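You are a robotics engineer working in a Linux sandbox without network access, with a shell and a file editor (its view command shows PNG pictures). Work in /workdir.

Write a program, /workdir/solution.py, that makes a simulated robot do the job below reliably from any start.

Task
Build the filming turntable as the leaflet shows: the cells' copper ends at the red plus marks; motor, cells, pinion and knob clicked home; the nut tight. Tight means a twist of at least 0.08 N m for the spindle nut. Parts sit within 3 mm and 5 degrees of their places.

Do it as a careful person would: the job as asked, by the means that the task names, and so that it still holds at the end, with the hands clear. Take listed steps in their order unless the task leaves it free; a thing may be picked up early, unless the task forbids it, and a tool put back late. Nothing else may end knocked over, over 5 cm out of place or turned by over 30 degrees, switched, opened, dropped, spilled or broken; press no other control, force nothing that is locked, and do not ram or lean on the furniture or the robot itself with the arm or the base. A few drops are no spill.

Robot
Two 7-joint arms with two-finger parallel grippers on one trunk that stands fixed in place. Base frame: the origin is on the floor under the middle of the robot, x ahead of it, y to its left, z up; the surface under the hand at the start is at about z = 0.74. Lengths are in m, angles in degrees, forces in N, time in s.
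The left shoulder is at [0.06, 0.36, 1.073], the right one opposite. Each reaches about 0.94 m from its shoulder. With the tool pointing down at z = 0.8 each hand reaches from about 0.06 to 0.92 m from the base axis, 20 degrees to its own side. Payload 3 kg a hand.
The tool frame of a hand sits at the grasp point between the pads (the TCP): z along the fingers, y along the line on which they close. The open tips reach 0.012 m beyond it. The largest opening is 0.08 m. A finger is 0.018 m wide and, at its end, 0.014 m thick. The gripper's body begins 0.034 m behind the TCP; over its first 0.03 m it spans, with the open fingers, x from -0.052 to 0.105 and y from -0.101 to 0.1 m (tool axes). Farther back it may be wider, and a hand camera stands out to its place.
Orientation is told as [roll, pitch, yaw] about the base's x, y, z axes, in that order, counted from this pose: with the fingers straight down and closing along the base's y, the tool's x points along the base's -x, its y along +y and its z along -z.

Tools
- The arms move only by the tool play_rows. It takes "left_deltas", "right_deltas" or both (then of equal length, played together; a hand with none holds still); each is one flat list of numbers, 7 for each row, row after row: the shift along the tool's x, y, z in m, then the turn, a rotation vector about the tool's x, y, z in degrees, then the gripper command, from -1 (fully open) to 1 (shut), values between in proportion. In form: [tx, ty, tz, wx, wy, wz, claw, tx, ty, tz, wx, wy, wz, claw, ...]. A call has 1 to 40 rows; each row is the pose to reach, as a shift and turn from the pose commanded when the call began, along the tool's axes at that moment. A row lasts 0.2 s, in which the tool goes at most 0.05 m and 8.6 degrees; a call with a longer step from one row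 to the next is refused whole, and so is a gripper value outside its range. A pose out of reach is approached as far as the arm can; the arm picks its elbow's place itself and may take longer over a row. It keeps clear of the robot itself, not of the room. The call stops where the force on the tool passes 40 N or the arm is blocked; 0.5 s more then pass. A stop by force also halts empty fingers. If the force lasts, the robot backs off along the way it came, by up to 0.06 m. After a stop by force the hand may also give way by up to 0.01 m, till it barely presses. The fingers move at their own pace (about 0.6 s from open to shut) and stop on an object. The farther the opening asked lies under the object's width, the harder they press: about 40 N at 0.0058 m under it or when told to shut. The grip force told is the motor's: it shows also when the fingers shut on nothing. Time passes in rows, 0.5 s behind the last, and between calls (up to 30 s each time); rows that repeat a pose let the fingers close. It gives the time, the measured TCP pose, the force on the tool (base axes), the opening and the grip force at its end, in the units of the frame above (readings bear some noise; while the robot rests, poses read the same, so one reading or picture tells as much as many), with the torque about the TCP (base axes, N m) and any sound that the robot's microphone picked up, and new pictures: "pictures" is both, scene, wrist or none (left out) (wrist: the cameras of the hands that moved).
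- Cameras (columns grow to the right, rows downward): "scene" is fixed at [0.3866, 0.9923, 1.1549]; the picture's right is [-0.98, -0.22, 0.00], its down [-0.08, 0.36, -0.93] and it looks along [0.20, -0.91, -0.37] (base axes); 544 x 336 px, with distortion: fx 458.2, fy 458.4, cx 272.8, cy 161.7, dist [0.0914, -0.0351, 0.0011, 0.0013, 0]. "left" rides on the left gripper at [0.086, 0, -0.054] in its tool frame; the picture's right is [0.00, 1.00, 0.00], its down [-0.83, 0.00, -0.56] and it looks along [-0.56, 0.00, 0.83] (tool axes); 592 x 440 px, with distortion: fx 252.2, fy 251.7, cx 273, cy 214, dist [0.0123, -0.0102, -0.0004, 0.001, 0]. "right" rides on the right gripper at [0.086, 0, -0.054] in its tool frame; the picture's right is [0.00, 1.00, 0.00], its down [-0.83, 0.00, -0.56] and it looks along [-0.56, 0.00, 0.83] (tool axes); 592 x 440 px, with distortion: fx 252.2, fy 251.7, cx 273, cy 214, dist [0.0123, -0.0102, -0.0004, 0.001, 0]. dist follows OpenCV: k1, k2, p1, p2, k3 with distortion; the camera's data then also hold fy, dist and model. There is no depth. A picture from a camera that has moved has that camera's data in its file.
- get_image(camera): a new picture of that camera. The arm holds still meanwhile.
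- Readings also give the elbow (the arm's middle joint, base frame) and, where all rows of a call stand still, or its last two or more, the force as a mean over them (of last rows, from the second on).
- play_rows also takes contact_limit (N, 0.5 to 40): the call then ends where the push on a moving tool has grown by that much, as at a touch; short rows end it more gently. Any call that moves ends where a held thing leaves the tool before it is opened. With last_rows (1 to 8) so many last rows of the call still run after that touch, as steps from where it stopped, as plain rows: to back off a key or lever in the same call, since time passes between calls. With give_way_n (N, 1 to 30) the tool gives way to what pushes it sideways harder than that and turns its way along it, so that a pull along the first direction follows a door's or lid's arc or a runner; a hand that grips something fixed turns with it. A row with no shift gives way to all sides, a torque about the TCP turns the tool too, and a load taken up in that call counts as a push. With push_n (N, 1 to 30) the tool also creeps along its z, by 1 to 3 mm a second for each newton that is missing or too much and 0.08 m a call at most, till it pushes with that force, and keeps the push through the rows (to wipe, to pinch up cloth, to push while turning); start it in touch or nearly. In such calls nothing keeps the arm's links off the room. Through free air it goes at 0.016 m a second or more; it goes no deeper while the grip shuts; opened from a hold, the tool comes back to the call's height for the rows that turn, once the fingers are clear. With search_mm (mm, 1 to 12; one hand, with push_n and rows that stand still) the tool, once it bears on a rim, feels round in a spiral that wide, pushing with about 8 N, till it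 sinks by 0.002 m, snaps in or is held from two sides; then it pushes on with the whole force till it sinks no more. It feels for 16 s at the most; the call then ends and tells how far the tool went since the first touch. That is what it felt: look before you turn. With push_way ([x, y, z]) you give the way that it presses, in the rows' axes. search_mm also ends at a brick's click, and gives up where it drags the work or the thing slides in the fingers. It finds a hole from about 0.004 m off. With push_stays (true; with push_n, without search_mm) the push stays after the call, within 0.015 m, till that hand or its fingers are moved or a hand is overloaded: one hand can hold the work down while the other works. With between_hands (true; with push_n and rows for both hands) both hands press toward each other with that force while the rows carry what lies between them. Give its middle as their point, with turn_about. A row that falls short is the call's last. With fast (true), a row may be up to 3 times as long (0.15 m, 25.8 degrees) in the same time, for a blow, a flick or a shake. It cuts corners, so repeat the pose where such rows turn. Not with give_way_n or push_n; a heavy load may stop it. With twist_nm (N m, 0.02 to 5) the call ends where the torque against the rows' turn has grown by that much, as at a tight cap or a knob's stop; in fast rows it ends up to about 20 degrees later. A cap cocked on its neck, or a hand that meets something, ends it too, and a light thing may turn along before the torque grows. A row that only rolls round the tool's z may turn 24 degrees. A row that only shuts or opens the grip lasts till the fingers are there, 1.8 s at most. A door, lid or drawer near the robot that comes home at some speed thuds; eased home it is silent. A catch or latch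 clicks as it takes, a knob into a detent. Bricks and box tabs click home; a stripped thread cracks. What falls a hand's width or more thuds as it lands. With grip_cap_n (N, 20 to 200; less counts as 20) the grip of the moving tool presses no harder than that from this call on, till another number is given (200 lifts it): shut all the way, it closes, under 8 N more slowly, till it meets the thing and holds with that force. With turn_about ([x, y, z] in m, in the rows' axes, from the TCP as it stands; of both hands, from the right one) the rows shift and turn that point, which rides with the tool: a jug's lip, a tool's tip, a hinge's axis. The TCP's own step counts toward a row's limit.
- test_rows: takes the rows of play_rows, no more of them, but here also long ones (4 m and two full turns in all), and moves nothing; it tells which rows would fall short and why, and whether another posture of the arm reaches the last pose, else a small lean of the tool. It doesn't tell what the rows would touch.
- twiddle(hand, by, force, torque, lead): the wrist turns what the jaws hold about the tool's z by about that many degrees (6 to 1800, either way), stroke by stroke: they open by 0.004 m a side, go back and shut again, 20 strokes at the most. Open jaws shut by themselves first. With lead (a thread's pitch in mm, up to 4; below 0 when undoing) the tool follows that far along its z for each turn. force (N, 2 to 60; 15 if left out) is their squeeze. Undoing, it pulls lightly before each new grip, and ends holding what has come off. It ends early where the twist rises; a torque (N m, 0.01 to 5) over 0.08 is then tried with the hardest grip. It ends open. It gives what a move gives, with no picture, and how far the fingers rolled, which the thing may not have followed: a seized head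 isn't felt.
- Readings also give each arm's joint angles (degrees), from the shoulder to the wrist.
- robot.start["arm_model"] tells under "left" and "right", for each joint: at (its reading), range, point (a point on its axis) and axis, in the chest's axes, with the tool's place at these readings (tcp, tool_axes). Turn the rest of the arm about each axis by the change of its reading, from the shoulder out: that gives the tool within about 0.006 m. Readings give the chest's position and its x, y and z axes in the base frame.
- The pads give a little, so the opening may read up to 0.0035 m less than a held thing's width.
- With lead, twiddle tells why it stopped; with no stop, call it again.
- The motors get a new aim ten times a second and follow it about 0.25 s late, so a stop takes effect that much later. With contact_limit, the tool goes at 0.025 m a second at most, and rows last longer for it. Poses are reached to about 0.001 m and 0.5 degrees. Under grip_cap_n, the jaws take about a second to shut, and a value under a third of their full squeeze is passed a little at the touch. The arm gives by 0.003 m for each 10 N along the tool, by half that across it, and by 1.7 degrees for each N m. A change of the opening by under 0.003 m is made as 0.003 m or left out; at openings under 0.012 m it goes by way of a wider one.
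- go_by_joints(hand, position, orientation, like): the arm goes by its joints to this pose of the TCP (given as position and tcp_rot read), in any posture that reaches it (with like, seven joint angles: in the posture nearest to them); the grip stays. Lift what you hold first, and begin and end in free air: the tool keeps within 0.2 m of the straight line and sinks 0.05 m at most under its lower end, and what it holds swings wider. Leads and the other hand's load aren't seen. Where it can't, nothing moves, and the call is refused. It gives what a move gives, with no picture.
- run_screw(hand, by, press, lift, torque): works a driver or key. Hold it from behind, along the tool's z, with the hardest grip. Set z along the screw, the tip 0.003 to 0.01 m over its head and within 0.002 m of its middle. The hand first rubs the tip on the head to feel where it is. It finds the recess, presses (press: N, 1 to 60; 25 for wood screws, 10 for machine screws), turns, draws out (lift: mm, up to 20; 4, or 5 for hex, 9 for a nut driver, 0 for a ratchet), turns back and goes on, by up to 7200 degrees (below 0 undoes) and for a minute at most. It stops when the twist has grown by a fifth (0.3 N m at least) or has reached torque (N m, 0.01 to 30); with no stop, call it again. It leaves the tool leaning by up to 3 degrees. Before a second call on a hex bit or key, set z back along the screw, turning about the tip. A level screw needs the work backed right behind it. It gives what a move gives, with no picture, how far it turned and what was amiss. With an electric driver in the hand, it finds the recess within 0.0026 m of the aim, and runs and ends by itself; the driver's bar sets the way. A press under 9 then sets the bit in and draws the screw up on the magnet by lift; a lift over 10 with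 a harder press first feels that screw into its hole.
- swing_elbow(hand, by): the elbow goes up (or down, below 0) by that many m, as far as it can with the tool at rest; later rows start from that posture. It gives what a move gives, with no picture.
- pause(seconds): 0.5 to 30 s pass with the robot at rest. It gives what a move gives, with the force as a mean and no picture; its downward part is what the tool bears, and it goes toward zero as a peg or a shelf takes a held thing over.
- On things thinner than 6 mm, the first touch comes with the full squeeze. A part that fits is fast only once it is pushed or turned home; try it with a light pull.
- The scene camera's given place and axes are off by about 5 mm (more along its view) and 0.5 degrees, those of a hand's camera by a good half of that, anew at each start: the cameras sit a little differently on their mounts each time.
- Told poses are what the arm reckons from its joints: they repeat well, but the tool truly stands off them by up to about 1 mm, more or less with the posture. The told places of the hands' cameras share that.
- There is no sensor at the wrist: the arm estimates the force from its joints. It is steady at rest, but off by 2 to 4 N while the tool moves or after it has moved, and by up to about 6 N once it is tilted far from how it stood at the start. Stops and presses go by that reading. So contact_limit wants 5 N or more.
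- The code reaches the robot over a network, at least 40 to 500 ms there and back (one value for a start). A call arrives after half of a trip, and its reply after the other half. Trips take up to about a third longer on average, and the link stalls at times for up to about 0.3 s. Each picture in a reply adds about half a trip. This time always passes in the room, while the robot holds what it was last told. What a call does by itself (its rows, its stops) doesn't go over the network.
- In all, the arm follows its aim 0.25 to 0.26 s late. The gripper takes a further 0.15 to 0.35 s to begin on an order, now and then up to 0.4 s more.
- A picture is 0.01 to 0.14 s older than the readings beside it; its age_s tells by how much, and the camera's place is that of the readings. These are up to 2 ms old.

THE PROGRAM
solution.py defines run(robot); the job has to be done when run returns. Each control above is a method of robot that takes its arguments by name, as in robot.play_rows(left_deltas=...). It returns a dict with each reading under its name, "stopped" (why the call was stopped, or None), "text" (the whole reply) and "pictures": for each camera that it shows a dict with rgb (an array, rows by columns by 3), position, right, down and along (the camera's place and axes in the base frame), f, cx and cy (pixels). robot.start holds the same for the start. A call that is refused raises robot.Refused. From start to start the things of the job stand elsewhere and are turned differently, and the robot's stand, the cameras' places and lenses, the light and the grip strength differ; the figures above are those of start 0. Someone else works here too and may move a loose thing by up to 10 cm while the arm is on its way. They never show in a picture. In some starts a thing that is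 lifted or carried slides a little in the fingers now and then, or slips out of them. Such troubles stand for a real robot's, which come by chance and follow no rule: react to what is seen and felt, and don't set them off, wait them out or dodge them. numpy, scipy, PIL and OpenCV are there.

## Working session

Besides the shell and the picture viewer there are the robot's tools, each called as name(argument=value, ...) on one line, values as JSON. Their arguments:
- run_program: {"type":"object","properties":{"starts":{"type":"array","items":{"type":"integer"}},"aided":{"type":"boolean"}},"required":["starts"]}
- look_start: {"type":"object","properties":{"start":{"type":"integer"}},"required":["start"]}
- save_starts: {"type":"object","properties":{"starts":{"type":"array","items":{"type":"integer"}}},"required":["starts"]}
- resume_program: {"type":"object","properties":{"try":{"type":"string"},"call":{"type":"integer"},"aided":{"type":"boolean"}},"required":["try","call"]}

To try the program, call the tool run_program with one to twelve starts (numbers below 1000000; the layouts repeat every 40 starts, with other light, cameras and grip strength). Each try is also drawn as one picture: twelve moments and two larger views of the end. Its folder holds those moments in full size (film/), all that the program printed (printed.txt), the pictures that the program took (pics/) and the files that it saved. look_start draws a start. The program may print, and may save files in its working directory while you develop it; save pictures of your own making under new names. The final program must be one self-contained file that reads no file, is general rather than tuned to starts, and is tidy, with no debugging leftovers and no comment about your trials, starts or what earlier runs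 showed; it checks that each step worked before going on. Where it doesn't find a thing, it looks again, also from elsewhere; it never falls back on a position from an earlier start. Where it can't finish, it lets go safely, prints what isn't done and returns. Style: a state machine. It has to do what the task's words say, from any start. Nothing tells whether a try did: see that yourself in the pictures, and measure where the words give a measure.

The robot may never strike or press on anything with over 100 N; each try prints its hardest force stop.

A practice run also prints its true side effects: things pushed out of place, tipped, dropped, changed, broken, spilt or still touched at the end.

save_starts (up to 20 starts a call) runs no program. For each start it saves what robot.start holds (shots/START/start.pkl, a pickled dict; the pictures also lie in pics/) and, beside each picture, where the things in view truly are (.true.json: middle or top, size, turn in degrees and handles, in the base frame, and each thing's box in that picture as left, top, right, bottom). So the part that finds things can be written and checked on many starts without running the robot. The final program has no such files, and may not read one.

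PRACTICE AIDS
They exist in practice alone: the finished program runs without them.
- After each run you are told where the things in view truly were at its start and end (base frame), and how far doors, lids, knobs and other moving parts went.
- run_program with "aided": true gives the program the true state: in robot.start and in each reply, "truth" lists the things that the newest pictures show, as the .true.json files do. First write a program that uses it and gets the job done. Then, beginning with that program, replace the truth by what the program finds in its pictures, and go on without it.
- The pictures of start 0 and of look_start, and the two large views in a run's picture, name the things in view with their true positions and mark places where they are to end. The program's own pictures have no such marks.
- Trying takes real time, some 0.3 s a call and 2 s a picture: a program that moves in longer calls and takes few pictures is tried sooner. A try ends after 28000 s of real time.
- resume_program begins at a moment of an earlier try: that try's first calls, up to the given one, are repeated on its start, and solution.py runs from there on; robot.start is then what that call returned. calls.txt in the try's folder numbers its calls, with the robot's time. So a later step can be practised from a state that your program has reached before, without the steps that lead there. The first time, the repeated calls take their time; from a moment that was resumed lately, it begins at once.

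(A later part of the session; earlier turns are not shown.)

```bash
cd /workdir && cat src/10_geometry.py src/20_kit.py src/40_arm.py
```

```text
"""Builds the filming turntable from the kit, in the order of its leaflet.

The hand cameras find the housing, the board and the parts by fitting solid models to the
pictures. A state machine then takes each part through: look, pick, carry, seat, check.
Lengths are in millimetres and angles in degrees; frames are 4 x 4 matrices.
"""
import copy
import itertools
from dataclasses import dataclass
from enum import Enum, auto
from functools import cached_property, lru_cache

import cv2
import numpy as np
from scipy.spatial.transform import Rotation

X, Y, Z = np.eye(3)
TABLE_Z = 740.0
BOARD_Z = TABLE_Z + 8.0


# ---------------------------------------------------------------------------------------------
# Frames
# ---------------------------------------------------------------------------------------------

def unit(v):
    return v / np.maximum(np.linalg.norm(v, axis=-1, keepdims=True), 1e-12)


def turn(vector):
    """Rotation matrix of a rotation vector in degrees."""
    return cv2.Rodrigues(np.radians(np.asarray(vector, float)))[0]


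def turn_vector(rotation):
    return Rotation.from_matrix(rotation).as_rotvec(degrees=True)


def angle_between(a, b):
    return np.degrees(np.arccos(np.clip(unit(a) @ unit(b), -1, 1)))


def swing(a, b):
    """The shortest rotation that takes direction a to direction b."""
    axis = np.cross(a, b)
    if np.linalg.norm(axis) < 1e-9:
        axis = np.cross(a, X if abs(unit(a)[0]) < 0.9 else Y)
    return turn(unit(axis) * angle_between(a, b))


def frame(place=(0, 0, 0), rotation=None):
    result = np.eye(4)
    result[:3, 3] = place
    if rotation is not None:
        result[:3, :3] = rotation
    return result


def level_frame(x, y, z, yaw=0.0):
    return frame((x, y, z), turn(Z * yaw))


def axis_frame(place, axis):
    """A frame for a round thing: its z is the given axis, and its y is level."""
    return frame(place, turn(Z * heading(axis)) @ turn(Y * angle_between(axis, Z)))


def inverse(pose):
    return frame(-pose[:3, :3].T @ pose[:3, 3], pose[:3, :3].T)


def carry(pose, points):
    return np.asarray(points, float) @ pose[:3, :3].T + pose[:3, 3]


def shifted(pose, shift):
    return frame(pose[:3, 3] + shift, pose[:3, :3])


def nudged(pose, change):
    """The pose shifted along its own axes by change[:3] and turned about them by change[3:]."""
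    return pose @ frame(change[:3], turn(change[3:6]))


def lattice(step, *halves):
    """Points a step apart that fill a box of these half widths."""
    lines = [step * np.arange(-round(half / step), round(half / step) + 1) for half in halves]
    return np.array(list(itertools.product(*lines)), float)


def heading(vector):
    return np.degrees(np.arctan2(vector[..., 1], vector[..., 0]))


def wrap(angle, middle=0.0):
    return (angle - middle + 180) % 360 - 180 + middle


def ramp(value, low, high):
    """0 at low, 1 at high, and linear in between."""
    return np.clip((value - low) / (high - low), 0, 1)


# ---------------------------------------------------------------------------------------------
# Solids, and what a camera sees of them
# ---------------------------------------------------------------------------------------------

SKIN = 0.15
CORNERS = np.array(list(itertools.product((-1, 1), repeat=3)))


def midpoints(half, spacing):
    count = max(1, int(round(2 * half / spacing)))
    return (np.arange(count) + 0.5) * 2 * half / count - half, 2 * half / count


def slab(origin, rays, half):
    rays = np.where(np.abs(rays) < 1e-9, 1e-9, rays)
    a, b = (-half - origin) / rays, (half - origin) / rays
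    return np.minimum(a, b), np.maximum(a, b)


class Round:
    """A cylinder or tube along z, with the paint of its side and of its ends."""

    def __init__(self, radius, low, high, side='grey', ends=None, bore=0.0, at=(0, 0), bevel=0.0,
                 toothed=False):
        self.pose = frame((*at, (low + high) / 2))
        self.radius, self.bore, self.bevel, self.sharpness = radius, bore, bevel, 0.3 if toothed else 1.0
        self.half = np.array([radius, radius, (high - low) / 2])
        self.paint, self.ends = side, ends or side

    @staticmethod
    def ring(radius, spacing):
        count = max(10, int(2 * np.pi * radius / spacing))
        angle = 2 * np.pi * (np.arange(count) + 0.5) / count
        return np.column_stack([np.cos(angle), np.sin(angle), 0 * angle]), 2 * np.pi * radius / count

    def creases(self, spacing):
        """Points on the sharp edges, and the piece of edge that each stands for."""
        for radius, weight in ((0 if self.bevel else self.radius, self.sharpness), (self.bore, 1.0)):
            out, step = self.ring(radius, spacing)
            for sign in (-1, 1) if radius else ():
                yield out * radius + Z * sign * self.half, np.cross(Z, out) * step * weight

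    def outline(self, eye, spacing):
        """The same for the lines along which the side and the rounded rims turn away from the eye."""
        for end in (-Z, Z) if self.bevel else ():
            out, step = self.ring(self.radius, spacing)
            core = out * (self.radius - self.bevel) + end * (self.half[2] - self.bevel)
            outward, endward = np.sum((eye - core) * out, axis=1)[:, None], ((eye - core) @ end)[:, None]
            normal = unit(np.abs(endward) * out * (outward * endward < 0) + np.abs(outward) * end)
            yield core + (self.bevel - SKIN / 2) * normal, np.cross(Z, out) * step
        far = np.hypot(eye[0], eye[1])
        if far > self.radius and self.half[2] > 0.5:
            heights, step = midpoints(self.half[2] - self.bevel, spacing)
            for sign in (-1, 1):
                angle = np.arctan2(eye[1], eye[0]) + sign * np.arccos(self.radius / far)
                foot = self.radius * np.array([np.cos(angle), np.sin(angle), 0])
                yield foot + heights[:, None] * Z, np.tile(Z * step, (len(heights), 1))

    def faces(self, spacing):
        """Points on the surface, the area vector of each, and their paint."""
        heights, rise = midpoints(self.half[2], spacing)
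        for radius, sign, paint in ((self.radius, 1, self.paint), (self.bore, -1, 'black')):
            out, step = self.ring(radius, spacing)
            for z in heights if radius else ():
                yield out * radius + Z * z, sign * out * step * rise, paint
        radii, width = midpoints((self.radius - self.bore) / 2, spacing)
        for radius in radii + (self.radius + self.bore) / 2:
            out, step = self.ring(radius, spacing)
            for sign in (-1, 1):
                yield out * radius + Z * sign * self.half, 0 * out + Z * sign * step * width, self.ends

    def hit(self, origin, rays):
        """How far each ray goes till it meets the solid."""
        a = np.maximum(rays[:, 0] ** 2 + rays[:, 1] ** 2, 1e-12)
        b, c = rays[:, :2] @ origin[:2], origin[:2] @ origin[:2]

        def crossing(radius):
            root = b * b - a * (c - radius * radius)
            width = np.sqrt(np.maximum(root, 0))
            return np.where(root > 0, (-b - width) / a, np.inf), (-b + width) / a

        skin = SKIN + 0.45 * self.bevel
        near, far = slab(origin[2], rays[:, 2], max(self.half[2] - skin, 0.01))
        enter, leave = crossing(self.radius - skin)
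        near, far = np.maximum(near, enter), np.minimum(far, leave)
        if self.bore:
            enter, leave = crossing(self.bore + SKIN)
            near = np.where((near > enter) & (near < leave), leave, near)
        return np.where((near < far) & (near > 0), near, np.inf)


class Block:
    """A box, given by its extent along x, y and z in a frame."""

    def __init__(self, xs, ys, zs, paint='grey', within=None):
        extent = np.array([xs, ys, zs], float)
        self.pose = (np.eye(4) if within is None else within) @ frame(extent.mean(axis=1))
        self.half, self.paint = np.abs(extent[:, 1] - extent[:, 0]) / 2, paint

    def creases(self, spacing):
        for k, axis in enumerate((X, Y, Z)):
            places, step = midpoints(self.half[k], spacing)
            for corner in CORNERS[CORNERS[:, k] > 0] * self.half * (1 - axis):
                yield corner + places[:, None] * axis, np.tile(axis * step, (len(places), 1))

    def outline(self, eye, spacing):
        return ()

    def faces(self, spacing):
        for k, axis in enumerate((X, Y, Z)):
            us, du = midpoints(self.half[k - 1], spacing)
            vs, dv = midpoints(self.half[k - 2], spacing)
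            grid = np.zeros((len(us) * len(vs), 3))
            grid[:, k - 1], grid[:, k - 2] = np.repeat(us, len(vs)), np.tile(vs, len(us))
            for sign in (-1, 1):
                yield grid + sign * self.half * axis, 0 * grid + sign * axis * du * dv, self.paint

    def hit(self, origin, rays):
        near, far = slab(origin, rays, np.maximum(self.half - SKIN, 0.01))
        near, far = np.maximum.reduce(near.T.copy()), np.minimum.reduce(far.T.copy())
        return np.where((near < far) & (near > 0), near, np.inf)


class Shape:
    """A rigid thing made of cylinders and boxes; spacing and patch set how finely it is sampled."""

    def __init__(self, solids, spacing=1.5, patch=2.5):
        self.solids, self.spacing, self.patch = solids, spacing, patch
        self.inward = [inverse(solid.pose) for solid in solids]

    def at(self, pose):
        """Its solids, moved to a pose."""
        solids = [copy.copy(solid) for solid in self.solids]
        for solid in solids:
            solid.pose = pose @ solid.pose
        return solids

    @staticmethod
    def gather(items):
        moved = [(carry(s.pose, p), v @ s.pose[:3, :3].T) for s, (p, v) in items]
        return tuple(np.concatenate([m[k] for m in moved] + [np.empty((0, 3))]) for k in (0, 1))

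    @cached_property
    def creases(self):
        return self.gather((s, c) for s in self.solids for c in s.creases(self.spacing))

    @cached_property
    def faces(self):
        faces = [(s, f) for s in self.solids for f in s.faces(self.patch) if f[2] != 'mirror']
        paints = np.concatenate([[list(PAINTS).index(f[2])] * len(f[0]) for _, f in faces])
        return *self.gather((s, f[:2]) for s, f in faces), paints

    @cached_property
    def cloud(self):
        return np.vstack([self.creases[0], self.faces[0]])

    @cached_property
    def radius(self):
        return np.linalg.norm(self.cloud, axis=1).max()

    @cached_property
    def flat(self):
        return np.ptp(self.cloud[:, 2]) < self.radius / 2

    def depth(self, eye, rays):
        """How far each ray from the eye goes till it meets the shape."""
        first = np.full(len(rays), np.inf)
        for solid, inward in zip(self.solids, self.inward):
            middle = solid.pose[:3, 3] - eye
            near = np.flatnonzero((rays @ middle) ** 2 > middle @ middle - solid.half @ solid.half)
            if len(near):
                met = solid.hit(carry(inward, eye), rays[near] @ inward[:3, :3].T)
                first[near] = np.minimum(first[near], met)
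        return first

    def hides(self, eye, points):
        """Which of the points the shape covers, as seen from the eye."""
        reach = np.linalg.norm(points - eye, axis=1)
        return self.depth(eye, (points - eye) / reach[:, None]) < reach - 0.1

    def edges(self, eye):
        """The edges that the eye sees: points, and the piece of edge at each."""
        outline = self.gather((solid, line) for solid, inward in zip(self.solids, self.inward)
                              for line in solid.outline(carry(inward, eye), self.spacing))
        points, pieces = (np.vstack(pair) for pair in zip(self.creases, outline))
        seen = ~self.hides(eye, points)
        return points[seen], pieces[seen]

    def surface(self, eye):
        """The surface that the eye sees: points, the area that each shows, and their paint."""
        spots, areas, paints = self.faces
        shown = np.sum(areas * unit(eye - spots), axis=1)
        seen = np.flatnonzero(shown > 0)
        seen = seen[~self.hides(eye, spots[seen])]
        return spots[seen], shown[seen], paints[seen]


# ---------------------------------------------------------------------------------------------
# The kit and the hand
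# ---------------------------------------------------------------------------------------------

def cradle(x, y, floor):
    """Two U-shaped saddles for a cell that lies along y."""
    for dy in (-18, 18):
        ys = (y + dy - 3, y + dy + 3)
        yield Block((x - 7.6, x + 7.6), ys, (floor, floor + 4))
        for sign in (-1, 1):
            yield Block((x + sign * 7.6, x + sign * 10.6), ys, (floor, floor + 11))


def fork(within, floor, top):
    """Two slotted plates for a roller whose axle lies along y."""
    for sign in (-1, 1):
        ys = (sign * 5.9, sign * 8.9)
        yield Block((-2.5, 2.5), ys, (floor, top - 7), within=within)
        for side in (-1, 1):
            yield Block((side * 2.5, side * 6.6), ys, (floor, top), within=within)


FORKS = [level_frame(0, 0, 0, yaw) @ frame((0, 70, 0)) for yaw in (-120, 120, 0)]
PLUS_MARKS = [(45, -19), (-45, -19)]
POST = (19.3, -39.5)

HOUSING = Shape(
    [Round(90, 2, 34, bore=86), Round(86, 2, 6),
     Round(8, 6, 24), Round(4, 24, 65),
     Round(16.8, 6, 12, bore=14.4, at=(0, -52)),
     Round(5, 6, 24, at=POST), Round(2, 24, 37, at=POST),
     Block((-126, -88), (-21, 21), (0, 21.6)), Round(3, 22, 30, at=(-108, 0))]
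    + [s for x in (45, -45) for s in cradle(x, 18, 6)]
    + [Block((x - 5, x + 5), ys, (6, 23)) for x in (45, -45) for ys in ((-10.5, -7), (43, 46.5))]
    + [s for place in FORKS for s in fork(place, 6, 35)]
    + [Block((x - a, x + a), (y - b, y + b), (6, 6.3), 'red')
       for x, y in PLUS_MARKS for a, b in ((4, 0.8), (0.8, 4))],
    spacing=2.5, patch=6)

RIM = Shape(HOUSING.solids[:2], spacing=4, patch=15)

SLAB = Shape([Block((-165, 165), (-400, 400), (TABLE_Z - BOARD_Z, 0), 'board')])
HOLDERS = Shape(
    [s for x in (-60, -110) for s in cradle(x, 165, 0)]
    + [s for x in (-5, 45, 95) for s in fork(frame((x, 165, 0)), 0, 19)]
    + [Block((-35, 65), (y - 3, y + 3), (0, 7)) for y in (245, 345)]
    + [Round(12, 0, 7, at=(-25, -225)), Round(3.5, 7, 11, at=(-25, -225)),
       Round(6, 0, 7, at=(-100, -215)), Round(1.5, 7, 11, at=(-100, -215)),
       Round(5, 0, 7, at=(-35, -150)), Round(1.5, 7, 11, at=(-35, -150))],
    spacing=2, patch=4)
LEAFLET = Shape([Block((-3, 3), (-235, 235), (0, 330), within=frame((165, 0, -8), turn(Y * 36)))])
BENCH_HALF = 620        # a wall may stand at either end of the bench
WALLS = Shape([Block((-400, 400), (sign * BENCH_HALF, sign * 900), (0, 500)) for sign in (-1, 1)])

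MOTOR = Shape([Round(13.7, -13, -5, 'steel'), Round(13.7, -5, 1.5, 'navy'), Round(13.7, 1.5, 3.8, 'steel'),
               Round(4.5, 3.8, 5, 'brass'), Round(2, 5, 13, 'steel')])
CELL = Shape([Round(7.1, -24, 11, 'green'), Round(7.1, 11, 24, 'copper', 'green')])
PINION = Shape([Round(9, -4.5, 4.5, 'brass', bore=2.05, toothed=True)], patch=2)
SMALL_GEAR = Shape([Round(14.3, -6, 0, 'red', bore=2.2, toothed=True), Round(6.3, 0, 6, 'red', bore=2.2)])
LARGE_GEAR = Shape([Round(30.2, -7, -1, 'blue', bore=4.15, toothed=True), Round(12, -1, 7, 'blue', bore=4.15)],
                   spacing=2, patch=4)
ROLLER = Shape([Round(8, -5, 5, 'orange', bevel=1.2), Round(2, -11, -5, 'steel'), Round(2, 5, 11, 'steel')],
               spacing=1.2, patch=2)
KNOB = Shape([Round(11, -8, 2.5, 'black'), Round(11, 2.5, 7.8, 'black', bevel=1), Round(8, 7.5, 8.3, 'mirror')])
PLATTER = Shape([Round(92, -8, -4, 'black', bore=4.15), Round(85.6, -4, -3.9, 'mirror', bore=83.8),
                 Round(17, -4, 8, 'black', 'steel', bore=4.15)], spacing=4, patch=10)
NUT = Shape([Round(13, -6.5, 6.5, 'steel', bore=4.05)])
PLINTH = Shape([Round(28, -15, 16)], spacing=2.5, patch=5)


@dataclass(frozen=True, eq=False)
class Kind:
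    """A kind of part. Heights along its axis count from its middle, rises from its seat."""
    name: str
    shape: Shape
    paint: str                  # the paint that it is spotted by
    seats: list                 # its places, in the housing's frame
    width: float                # across where it is gripped
    entry: float                # the rise at which it can first touch
    mouth: float                # below this rise it has found its way in
    levels: tuple = (0,)        # heights at which it may be gripped, the best first
    makeshift: tuple = ()       # further heights, and skews of the hand, for shifting it out of a tight spot
    floor: float = -99          # the fingertips stay above this height
    slant: float = 35           # how far the hand may lean while seating it
    clicks: bool = False
    lies: bool = False          # its axis is level, at rest and in its seat
    reversible: bool = False    # its two ends are alike
    blinds: bool = False        # it fills the camera's view when held
    lead: float = 0             # the pitch of its thread
    leeway: float = 2.5         # how far off its seat it may seem to be


LEAFLET_ORDER = [
    Kind('motor', MOTOR, 'steel', [frame((0, -52, 19))], width=27.4, entry=7, mouth=5,
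         floor=-4.5, clicks=True),
    Kind('cell', CELL, 'green', [axis_frame((x, 18, 17), -Y) for x, _ in PLUS_MARKS], width=14.2,
         entry=13, mouth=7, levels=(0, -3, 3, -6, 6), makeshift=((11, 0), (15, 0), (19, 0), (0, 90)),
         clicks=True, lies=True),
    Kind('pinion', PINION, 'brass', [frame((0, -52, 28.5))], width=17.4, entry=8, mouth=4,
         floor=-4.5, clicks=True, reversible=True),
    Kind('small gear', SMALL_GEAR, 'red', [frame((*POST, 30))], width=12.6, entry=14, mouth=9,
         levels=(3.2,), floor=0.8),
    Kind('large gear', LARGE_GEAR, 'blue', [frame((0, 0, 31))], width=23.4, entry=42, mouth=36,
         levels=(3.5,), floor=0),
    Kind('roller', ROLLER, 'orange', [place @ axis_frame((0, 0, 30), Y) for place in FORKS], width=15.8,
         entry=13, mouth=4, makeshift=((0, 15), (0, 30), (0, 45), (0, 60), (0, 75), (0, 90)),
         lies=True, reversible=True),
    Kind('knob', KNOB, 'black', [frame((-108, 0, 30))], width=22, entry=9, mouth=5, levels=(2,),
         clicks=True),
    Kind('platter', PLATTER, 'black', [frame((0, 0, 46.7))], width=34, entry=27.5, mouth=22.5,
         levels=(3,), floor=-2.5, blinds=True),
    Kind('nut', NUT, 'steel', [frame((0, 0, 60.8))], width=26, entry=12, mouth=9, levels=(1,),
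         floor=-4.5, slant=3, reversible=True, lead=1.25),
    Kind('plinth', PLINTH, 'grey', [frame((0, 0, 58))], width=56, entry=26, mouth=15, levels=(9,),
         reversible=True, leeway=1.6),
]
LOOK_ALIKES = [kind for kind in LEAFLET_ORDER if kind.shape in (MOTOR, KNOB, NUT)]

FINGER_TIP, PAD_GIVE = 12.0, 1.0
HAND_BODY = Shape([Block((-20, 20), (-101, 101), (-60, -34)), Block((-30, 30), (-103, 103), (-110, -60)),
                   Block((-53, -30), (-18, 18), (-85, -45)), Block((73, 111), (-16, 16), (-84, -46)),
                   Round(55, -250, -110)], spacing=5, patch=5)
FINGER = Shape([Block((-9, 9), (0, 14.5), (-7, FINGER_TIP)), Block((-9.5, 9.5), (8, 20), (-15, -7)),
                Block((-10.5, 10.5), (10, 26.5), (-34, -15))], spacing=3, patch=3.5)


def fingers(opening):
    return [solid for yaw in (0, 180) for solid in FINGER.at(level_frame(0, 0, 0, yaw) @ frame(Y * opening / 2))]


@lru_cache(maxsize=None)
def hand_cloud(narrow, wide):
    """Points, in the tool's frame, on all that the hand sweeps between two openings."""
    def underside(shape):
        return np.vstack([shape.creases[0], shape.faces[0][shape.faces[1][:, 2] > 0]])

    tips = underside(Shape(fingers(wide), FINGER.spacing, FINGER.patch))
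    pads = underside(Shape(fingers(narrow + 6), FINGER.spacing, FINGER.patch))
    swept = np.vstack([tips, pads[np.abs(pads[:, 1]) < wide / 2 + 10]])
    return np.vstack([underside(HAND_BODY) + Z * 2, swept[np.abs(swept[:, 1]) > narrow / 2 + 2.9]])


# ---------------------------------------------------------------------------------------------
# The arms
# ---------------------------------------------------------------------------------------------

FINGERS_DOWN = np.diag([-1.0, 1.0, -1.0])
FULL_OPENING = 80.0
CAMERA_PLACE = np.array([86.0, 0, -54])
CAMERA_ALONG = np.array([-0.5625, 0, 0.8268])
WRIST_BACK, WRIST_ASIDE = 207.0, 88.0
STRIDE = 40.0               # the length of a row on long ways
TOUCH = 6                   # N


def hand_rotation(yaw, pitch=0.0):
    """Fingers down; the camera looks toward the yaw, and a positive pitch raises it."""
    return turn(Z * yaw) @ turn(Y * pitch) @ FINGERS_DOWN


def looking_pose(target, distance, rotation):
    return frame(target - rotation @ (CAMERA_ALONG * distance + CAMERA_PLACE), rotation)


class Mishap(Exception):
    """A move through free air did not get there."""


class Arm:
    """One arm with its hand and camera. It keeps track of the pose that was last commanded."""

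    def __init__(self, robot, side):
        self.robot, self.side = robot, side
        self.sign = 1 if side == 'left' else -1
        model = robot.start['arm_model'][side]
        self.shoulder = 1000 * (np.array(robot.start['chest position']) + model['point'][0])
        self.wall = np.inf          # how far out to its side it may meet a wall
        self.lens = Lens()
        self.read(robot.start)
        self.aim, self.aim_readings = self.tool, 1
        self.asked_opening = min(self.opening, FULL_OPENING)
        self.parked, self.clicked, self.failures = False, False, []

    def read(self, reply):
        angles = reply[self.side + '_tcp_rot']
        rotation = Rotation.from_euler('xyz', angles, degrees=True).as_matrix() @ FINGERS_DOWN
        self.tool = frame(1000 * np.array(reply[self.side + '_position']), rotation)
        self.opening = 1000 * reply[self.side + '_gripper_width']
        self.elbow = 1000 * np.array(reply[self.side + '_elbow'])
        self.text, self.stopped = reply['text'], reply['stopped']

    def call(self, name, **arguments):
        reply = getattr(self.robot, name)(**arguments)
        self.read(reply)
        self.parked = False
        self.clicked |= 'heard' in self.text and ('snap' in self.text or 'click' in self.text)
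        return reply

    def forget_aim(self):
        self.aim, self.aim_readings = self.tool, 0

    def twist(self, poses):
        """The wrist's turn from the middle of its travel, and the yaw of that middle."""
        x, z = poses[..., :3, 0], poses[..., :3, 2]
        level = x + (z - Z) * x[..., 2:] / (1 - z[..., 2:])
        middle = heading(poses[..., :3, 3] - self.shoulder) - 45 * self.sign
        return wrap(heading(-level) - middle), middle

    def effort(self, poses):
        """A cost for each pose: it grows toward the arm's limits, and near poses that went wrong."""
        wrists = poses[:, :3, 3] - WRIST_BACK * poses[:, :3, 2]
        span = wrists - self.shoulder
        along = np.sum(span * poses[:, :3, 2], axis=1)
        stretch = np.hypot(np.sqrt(np.sum(span * span, axis=1) - along ** 2) - WRIST_ASIDE, along)
        strain = np.max([(stretch - 560) / 148, (420 - stretch) / 130,
                         (self.sign * wrists[:, 1] - self.wall + 200) / 90,
                         (np.abs(self.twist(poses)[0]) - 70) / 80], axis=0).clip(0)
        costs = np.where(strain < 1, 4 * strain ** 3, np.inf)
        for failed in self.failures:
            apart = np.linalg.norm((poses - failed)[:, :3] * (1, 1, 1, 0.01), axis=(1, 2))
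            costs += 4 * ramp(apart, 0.9, 0.2)
        return costs

    def path(self, poses, step, turn_step=8.0):
        """Poses, a row apart, from the aim through the given ones. Each of these lasts two rows."""
        def split(pose):
            return np.r_[pose[:3, 3], turn_vector(swing(-Z, pose[:3, 2])), sum(self.twist(pose))]

        last = split(self.aim)
        for pose in poses:
            change = split(pose) - last
            count = max(np.linalg.norm(change[:3]) / step, (np.linalg.norm(change[3:6]) + abs(change[6])) / turn_step)
            for share in np.linspace(0, 1, int(np.ceil(count)) + 1)[1:]:
                state = last + share * change
                yield frame(state[:3], turn(state[3:6]) @ hand_rotation(state[6]))
            last = last + change
            yield pose

    def play(self, poses, **options):
        """One call of rows. False if it was stopped or fell short."""
        back, rows = inverse(self.aim), []
        for pose in poses:
            relative = back @ pose
            rows += [*relative[:3, 3] / 1000, *turn_vector(relative[:3, :3]),
                     1 - 2 * self.asked_opening / FULL_OPENING]
        self.call('play_rows', **{self.side + '_deltas': [float(v) for v in rows]}, **options)
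        if self.stopped or 'out of reach' in self.text or 'push_n' in options:
            self.forget_aim()
            return not self.stopped and 'out of reach' not in self.text
        self.aim = poses[-1]
        self.steady_aim()
        return True

    def steady_aim(self):
        """Brings the aim toward the mean of the poses read at it."""
        error = self.tool[:3, 3] - self.aim[:3, 3]
        self.aim_readings = self.aim_readings + 1 if np.linalg.norm(error) < 2 else 1
        share = 1 / min(self.aim_readings, 8)
        off = turn(share * turn_vector(self.tool[:3, :3] @ self.aim[:3, :3].T))
        self.aim = frame(self.aim[:3, 3] + share * error, off @ self.aim[:3, :3])

    def raise_elbow(self):
        """The elbow sags sideways as the hand turns; it is brought back before it can meet the room."""
        across = unit(np.cross(Z, self.tool[:3, 3] - WRIST_BACK * self.tool[:3, 2] - self.shoulder))
        if not -100 < self.sign * (self.elbow - self.shoulder) @ across < 40:
            self.call('swing_elbow', hand=self.side, by=0.12)
            self.forget_aim()

    def move(self, *poses, opening=None, step=STRIDE):
        """Goes through the poses in straight lines, in free air."""
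        if opening is not None:
            self.asked_opening = float(np.clip(opening, 0, FULL_OPENING))
        rows = list(self.path(poses, step))
        for batch in np.array_split(rows, np.ceil(len(rows) / 16)):
            done, why = self.play(batch), self.stopped or 'out of reach'
            done = done or not self.stopped and np.linalg.norm((self.tool - batch[-1])[:3] * (60, 60, 60, 1)) < 8
            if step == STRIDE:
                self.raise_elbow()
            if not done:
                self.failures += [] if 'held thing' in why else [poses[-1]]
                raise Mishap(f'the {self.side} hand did not get there: {why}')

    def feel(self, pose, step):
        """Goes slowly toward the pose, and stops at a touch."""
        rows = list(self.path([pose], step))
        for batch in np.array_split(rows, np.ceil(len(rows) / 40)):
            if not self.play(batch, contact_limit=TOUCH):
                break

    def travel(self, pose, terrain, load=np.empty((0, 3)), opening=None):
        """Goes up as far as the hand and its load need to clear everything, across, and down."""
        cloud = np.vstack([hand_cloud(0, FULL_OPENING)[::2], load])
        lift = np.clip(20 - terrain.gaps(np.array([self.aim, *self.path([pose], 12)]), cloud)[:, -1].min(), 0, 200)
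        corners = [shifted(self.aim, Z * lift), shifted(pose, Z * lift)] if lift else []
        self.move(*corners, pose, opening=opening)

    def set_opening(self, opening):
        self.asked_opening = float(np.clip(opening, 0, FULL_OPENING))
        self.play([self.aim] * 4)

    def rise_to(self, height, step=20.0):
        if height > self.aim[2, 3]:
            self.move(shifted(self.aim, Z * (height - self.aim[2, 3])), step=step)

    def press(self, force, wiggle=0, held=None, **options):
        """Pushes straight down, and turns to and fro about the held part's axis if asked to."""
        poses = [self.aim] * 8
        if wiggle:
            poses += [self.aim @ held @ level_frame(0, 0, 0, wiggle * share) @ inverse(held)
                      for share in np.sin(np.linspace(0, 2 * np.pi, 17))]
        self.play(poses, push_n=force, push_way=[float(v) for v in -self.aim[2, :3]], **options)

    def twiddle(self, by, lead, torque):
        self.call('twiddle', hand=self.side, by=float(by), lead=lead, torque=torque)
        self.asked_opening = 0 if self.opening < NUT.solids[0].radius * 2 + 2 else self.opening
        self.forget_aim()

    def park(self):
        if not self.parked:
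            self.rise_to(900, step=STRIDE)
            self.move(frame((400, 360 * self.sign, 1100), hand_rotation(0)))
            self.parked = True

    def look(self):
        picture = self.robot.get_image(camera=self.side)['pictures'][self.side]
        return View(picture, self.lens, self.tool, self.opening)
```

```bash
cd /workdir && cat src/60_builder.py
```

```text
# ---------------------------------------------------------------------------------------------
# The state machine
# ---------------------------------------------------------------------------------------------

STATIONS = ((520, 380), (720, 380), (720, 110), (520, 110))
SURVEY_HEIGHT = 970.0
CALIBRATION_LOOKS = ((-40, 0, 190), (20, 0, 230), (80, 20, 200), (150, 0, 190))     # yaw, pitch, distance
LEAST_QUALITY = 0.12
PRESS = 9                                   # N
SNUG_TWIST, TIGHT_TWIST = 0.1, 0.22         # N m
MOST_SETBACKS = 14


class State(Enum):
    SURVEY = auto()         # look over the bench and list the loose parts
    CHOOSE = auto()         # take the next step of the leaflet
    LOCATE = auto()         # look closely at the part
    PLAN = auto()           # choose arm, hold and seat
    PICK = auto()
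    SET_DOWN = auto()       # put the part on the board, to take it anew
    ALIGN = auto()          # bring it over its seat, by sight
    INSERT = auto()         # let it in, by feel
    PRESS = auto()          # push it home
    SCREW = auto()
    TIGHTEN = auto()
    CHECK = auto()          # let go and see whether it sits right
    RECOVER = auto()        # free the hand after a mishap
    FINISH = auto()
    DONE = auto()


class Builder:
    """Each state is the method of its name, which gives the next state."""

    def __init__(self, robot):
        self.robot = robot
        self.arms = [Arm(robot, side) for side in ('right', 'left')]
        self.scene = self.part = self.move = None
        self.held = None            # the part's pose in the tool's frame, while it is held
        self.setbacks = 0           # since the last step that was done

    def run(self):
        state = State.SURVEY
        while state is not State.DONE:
            try:
                state = getattr(self, state.name.lower())()
            except (Mishap, self.robot.Refused) as mishap:
                self.arm.forget_aim()
                state = self.setback(mishap, State.RECOVER)
        missing = [kind.name for kind in LEAFLET_ORDER if self.scene is None or self.scene.free_seats(kind)]
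        print('Not done: ' + ', '.join(missing) if missing else 'The turntable is built.')

    def setback(self, what, then):
        print('Setback:', what)
        self.setbacks += 1
        if self.setbacks <= MOST_SETBACKS:
            return then
        return {1: State.RECOVER, 2: State.FINISH}.get(self.setbacks - MOST_SETBACKS, State.DONE)

    # Helpers ---------------------------------------------------------------------------------

    def use(self, arm):
        for other in self.arms:
            if other is not arm:
                other.park()
        self.arm = arm

    def holding(self):
        slack = 5.0 if self.move.seat is None else 2.5
        return self.held is not None and abs(self.arm.opening + PAD_GIVE - self.move.hold.width) < slack

    def load(self):
        return np.empty((0, 3)) if self.held is None else carry(self.held, self.part.kind.shape.cloud[::5])

    def goal(self):
        """The tool's pose that puts the held part where it is meant to go."""
        return self.scene.housing @ self.move.place @ inverse(self.held)

    def rise(self):
        return self.arm.tool[2, 3] - self.goal()[2, 3]

    def look_down(self, pose, terrain, opening=None):
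        """A view from beside the pose, where the camera has what is under the fingers straight below it."""
        load = self.load()
        poses = np.array([pose @ frame(X * -aside) for aside in (70, 50, 30, 0)])
        poses[:, 2, 3] = pose[2, 3]
        room = terrain.gaps(poses, np.vstack([hand_cloud(0, FULL_OPENING), load]))[:, -1]
        poses[:, 2, 3] += np.clip(12 - room, 0, 60)
        costs = self.arm.effort(poses) + np.clip(12 - room, 0, None) / 15 + np.arange(len(poses))
        self.arm.travel(poses[costs.argmin()], terrain, load, opening)
        return self.arm.look()

    def let_go(self):
        """Opens and draws straight up; the part is taken to stay where it is."""
        arm = self.arm
        if self.held is not None:
            centre, axis = (arm.tool @ self.held)[:3, [3, 2]].T
            self.part.pose, self.held = axis_frame(centre, axis), None
        arm.set_opening(max(arm.opening, self.move.hold.width + 2 * RELEASE_GAP))
        arm.move(shifted(arm.aim, Z * 45), step=15)

    def lose(self):
        return self.setback(f'the {self.part.kind.name} has slipped', State.RECOVER)

    # States ----------------------------------------------------------------------------------

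    def survey(self):
        views, housing = [], None
        for arm in sorted(self.arms, key=lambda arm: arm is not self.arm):
            self.use(arm)
            arm.rise_to(900)
            seen = []
            for x, y in STATIONS + 25 * np.sin(self.setbacks * np.array([1.7, 2.9])):
                arm.move(frame((x, y * arm.sign, SURVEY_HEIGHT), hand_rotation(0)), opening=FULL_OPENING)
                seen.append(arm.look())
            if not arm.lens.known:
                balance_white(seen)
                housing = spot_housing(seen)
                if housing is None:
                    return self.setback('no housing in sight', State.SURVEY)
                close, outward = [], heading(housing[:3, 3] - arm.shoulder)
                for yaw, pitch, distance in CALIBRATION_LOOKS:
                    target = np.r_[housing[:2, 3], BOARD_Z + 12]
                    arm.move(looking_pose(target, distance, hand_rotation(outward - arm.sign * yaw, pitch)))
                    close.append(arm.look())
                housing = calibrate(close, housing)
                if rate(HOUSING, close, housing).quality < 2 * LEAST_QUALITY:
                    arm.lens = Lens()
                    return self.setback('the housing is not where it seemed', State.SURVEY)
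                arm.lens.known = True
                for view in seen:
                    view.renew()
            views += seen
        if self.scene is None:
            self.scene = Scene(spot_board(views, housing), housing)
            for arm in self.arms:
                arm.wall = arm.sign * self.scene.board[1, 3] + BENCH_HALF
        elif not self.scene.find_housing(views):
            return self.setback('no housing in sight', State.SURVEY)
        self.scene.take_stock(views)
        return State.CHOOSE

    def choose(self):
        kind = next((kind for kind in LEAFLET_ORDER if self.scene.free_seats(kind)), None)
        if kind is None:
            return State.FINISH
        parts = [part for part in self.scene.loose if part.kind is kind]
        if not parts:
            return self.setback(f'no {kind.name} in sight', State.SURVEY)
        self.part = max(parts, key=lambda part: (-part.troubles, part.pose[0, 3]))
        return State.LOCATE

    def locate(self):
        scene, part = self.scene, self.part
        centre, terrain = part.pose[:3, 3], scene.terrain()
        cover = scene.cover(centre, part)
        options = {arm: viewpoints(arm, centre, 130 + 0.8 * part.kind.shape.radius, terrain, cover, part.looks)
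                   for arm in self.arms}
        self.use(min(options, key=lambda arm: options[arm][0] + arm.parked))
        views, poses = [], options[self.arm][1:]
        for pose in poses:
            self.arm.travel(pose, terrain, opening=FULL_OPENING)
            views.append(self.arm.look())
        part.looks += poses

        rivals = [kind for kind in LOOK_ALIKES if scene.free_seats(kind)] if part.kind in LOOK_ALIKES else [part.kind]
        seen = {kind: find_pose(kind, views, centre, cover) for kind in rivals}
        kind = max(seen, key=lambda kind: seen[kind].merit)
        if seen[kind].quality < LEAST_QUALITY:
            scene.vain[part.kind].append(centre)
            return self.setback(f'the {part.kind.name} is not where it was', State.SURVEY)
        part.pose = seen[kind].pose
        if kind is not part.kind:
            scene.rename(part, kind)
            return self.setback(f'that is the {kind.name}', State.CHOOSE)
        scene.refresh_around(part, views)
        return State.PLAN

    def plan(self):
        self.move = plan_part(self.part, self.scene, self.arms, 2 * self.part.shifts)
        if self.move is None:
            self.part.troubles += 1
            return self.setback(f'no way to take the {self.part.kind.name}', State.CHOOSE)
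        self.use(self.move.arm)
        if self.move.seat is not None and self.part.kind.blinds:
            terrain = self.scene.terrain()
            above = shifted(self.scene.housing @ self.move.place @ self.move.hold.pose, Z * 70)
            if not self.scene.follow_housing([self.look_down(above, terrain)]):
                return self.setback('the housing is not where it was', State.SURVEY)
        return State.PICK

    def pick(self):
        arm, part, hold, scene = self.arm, self.part, self.move.hold, self.scene
        shape, cover = part.kind.shape, scene.cover(part.pose[:3, 3], part)
        pose = self.move.grasp @ inverse(hold.pose)
        views = [self.look_down(shifted(self.move.grasp, Z * 45), scene.terrain(), hold.width + 2 * PICK_GAP)]
        seen = follow(shape, views, pose, cover, reach=4, height=0.2, tilt=0.3)
        if seen.quality < LEAST_QUALITY:
            return self.setback(f'the {part.kind.name} has moved', State.LOCATE)

        grasp = seen.pose @ hold.pose
        clear = 6 + np.ptp(carry(pose, shape.cloud)[:, 2])
        arm.move(shifted(grasp, Z * max(clear, arm.aim[2, 3] - grasp[2, 3])), shifted(grasp, Z * clear))
        arm.feel(grasp, step=3)
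        if np.linalg.norm(arm.tool[:3, 3] - grasp[:3, 3]) > 2.2:
            arm.failures.append(self.move.grasp)
            arm.rise_to(grasp[2, 3] + 45)
            return self.setback(f'the fingers did not get down beside the {part.kind.name}', State.LOCATE)

        views.append(arm.look())
        slant = abs(90 * part.kind.lies - angle_between(pose[:3, 2], Z))
        seen = follow(shape, views, seen.pose, cover, reach=2, height=1.5, tilt=0.3 + 0.15 * slant)
        if seen.quality < LEAST_QUALITY:
            arm.rise_to(grasp[2, 3] + 45)
            return self.setback(f'the {part.kind.name} is not between the fingers', State.LOCATE)
        off = (seen.pose @ hold.pose - arm.tool)[:3, 3]
        if np.linalg.norm(off) > 1.2:
            arm.feel(shifted(arm.aim, off), step=1)
        self.held = squared(inverse(arm.tool) @ seen.pose, inverse(hold.pose))
        arm.set_opening(0)
        if not self.holding():
            arm.failures.append(self.move.grasp)
            self.let_go()
            return self.setback(f'no good grip on the {part.kind.name}', State.LOCATE)
        if self.move.seat is None:
            return State.SET_DOWN
        off = self.goal()[:3, 3] - arm.tool[:3, 3]
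        if (part.kind.clicks or part.kind.lead) and np.linalg.norm(off[:2]) < 2 and abs(off[2]) < part.kind.mouth:
            return State.SCREW if part.kind.lead else State.PRESS
        return State.ALIGN

    def set_down(self):
        arm, part = self.arm, self.part
        arm.rise_to(arm.aim[2, 3] + 12, step=4)
        arm.travel(shifted(self.goal(), Z * 12), self.scene.terrain(part), self.load())
        arm.feel(shifted(self.goal(), -3 * Z), step=2)
        self.let_go()
        part.shifts += 1
        if self.setbacks > MOST_SETBACKS:
            return State.FINISH
        return State.LOCATE if part.shifts < 4 else self.setback('one more shift', State.LOCATE)

    def align(self):
        arm, kind, scene = self.arm, self.part.kind, self.scene
        arm.rise_to(arm.aim[2, 3] + 12, step=4)
        views = [self.look_down(shifted(self.goal(), Z * (kind.entry + 30)), scene.terrain(self.part))]
        held = self.held
        for rise in (kind.entry + 6, kind.entry + 3):
            if not self.holding():
                return self.lose()
            self.held = follow_held(kind.shape, views, held)
            past = [view.without(kind.shape, view.tool @ self.held) for view in views]
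            if not kind.blinds and not scene.follow_housing(past):
                return self.setback('the housing is not where it was', State.RECOVER)
            goal = self.goal()
            arm.move(shifted(goal, Z * max(rise, arm.aim[2, 3] - goal[2, 3])), shifted(goal, Z * rise), step=20)
            views += [arm.look()] if len(views) < 2 else []
        return State.INSERT

    def insert(self):
        arm, kind = self.arm, self.part.kind
        arm.clicked = False
        arm.feel(shifted(self.goal(), -Z), step=1.5)
        for options in ({}, {'search_mm': 3}):
            if self.rise() > kind.mouth and self.holding():
                arm.press(PRESS, **options)
        if not self.holding():
            return self.lose()
        if self.rise() <= kind.mouth:
            return State.SCREW if kind.lead else State.PRESS
        arm.rise_to(arm.tool[2, 3] + 25)
        self.part.troubles += 1
        return self.setback(f'the {kind.name} did not go in', State.ALIGN if self.part.troubles % 3 else State.RECOVER)

    def press(self):
        arm, kind = self.arm, self.part.kind
        for force, wiggle in ((PRESS, 0), (17, 0), (24, 0), (29, 6)) if kind.clicks else ((PRESS, 0), (PRESS, 12)):
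            if arm.clicked if kind.clicks else self.rise() < 1.2:
                break
            arm.press(force, 0 if kind.lies else wiggle, self.held)
        return State.CHECK

    def screw(self):
        arm, kind = self.arm, self.part.kind
        turns = max(self.rise(), 0) / kind.lead + 1
        arm.twiddle(min(1800, 360 * turns), kind.lead, SNUG_TWIST)
        if not arm.stopped and self.rise() > -1:
            return State.SCREW
        if self.rise() < 2.5:
            return State.TIGHTEN
        arm.twiddle(-1800, -kind.lead, TIGHT_TWIST)
        return self.setback(f'the {kind.name} binds', State.ALIGN if self.holding() else State.RECOVER)

    def tighten(self):
        """Bears down, so that the housing can't turn along, and turns till the twist is there."""
        arm = self.arm
        arm.set_opening(0)
        if self.holding():
            arm.press(PRESS)
            arm.play([arm.aim @ level_frame(0, 0, 0, angle) for angle in range(1, 16)],
                     push_n=PRESS + 4, twist_nm=TIGHT_TWIST)
            arm.clicked = 'torque grew' in (arm.stopped or '')
        return State.CHECK

    def check(self):
        arm, part, scene, seat = self.arm, self.part, self.scene, self.move.seat
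        kind, above = part.kind, shifted(arm.tool, Z * 45)
        part.fast = part.fast or arm.clicked
        self.let_go()
        arm.set_opening(FULL_OPENING)
        views = [arm.look(), self.look_down(above, scene.terrain())]
        if not scene.follow_housing([view.without(kind.shape, part.pose) for view in views]) and not kind.blinds:
            return self.setback('the housing is not where it was', State.SURVEY)
        meant = scene.housing @ self.move.place
        seen = follow(kind.shape, views, meant, scene.cover(meant[:3, 3], part), reach=4, height=3, tilt=3)
        off = (seen.pose - meant)[:3, 3]
        self.seen = seen, meant
        if (seen.quality < LEAST_QUALITY or np.linalg.norm(off) > 2.6 or np.linalg.norm(off[:2]) > kind.leeway
                or angle_between(seen.pose[:3, 2], meant[:3, 2]) > 5):
            return self.setback(f'the {kind.name} does not sit right', State.LOCATE)
        if (kind.clicks or kind.lead) and not part.fast:
            return self.setback(f'the {kind.name} is not fast', State.LOCATE)
        scene.build(part, seat)
        self.setbacks = 0
        return State.CHOOSE

    def recover(self):
        arm = self.arm
        if arm.opening < 3:
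            self.held = None
        arm.rise_to(arm.tool[2, 3] + 30)
        if self.held is None:
            return State.SURVEY if self.setbacks <= MOST_SETBACKS else State.FINISH
        self.move = plan_set_down(self.part, self.held, self.move, self.scene, self.arms)
        return State.SET_DOWN

    def finish(self):
        if self.held is not None:
            self.arm.feel(shifted(self.arm.aim, Z * (TABLE_Z - self.arm.aim[2, 3])), step=4)
            self.let_go()
        for arm in self.arms:
            arm.park()
        return State.DONE


def run(robot):
    Builder(robot).run()
```

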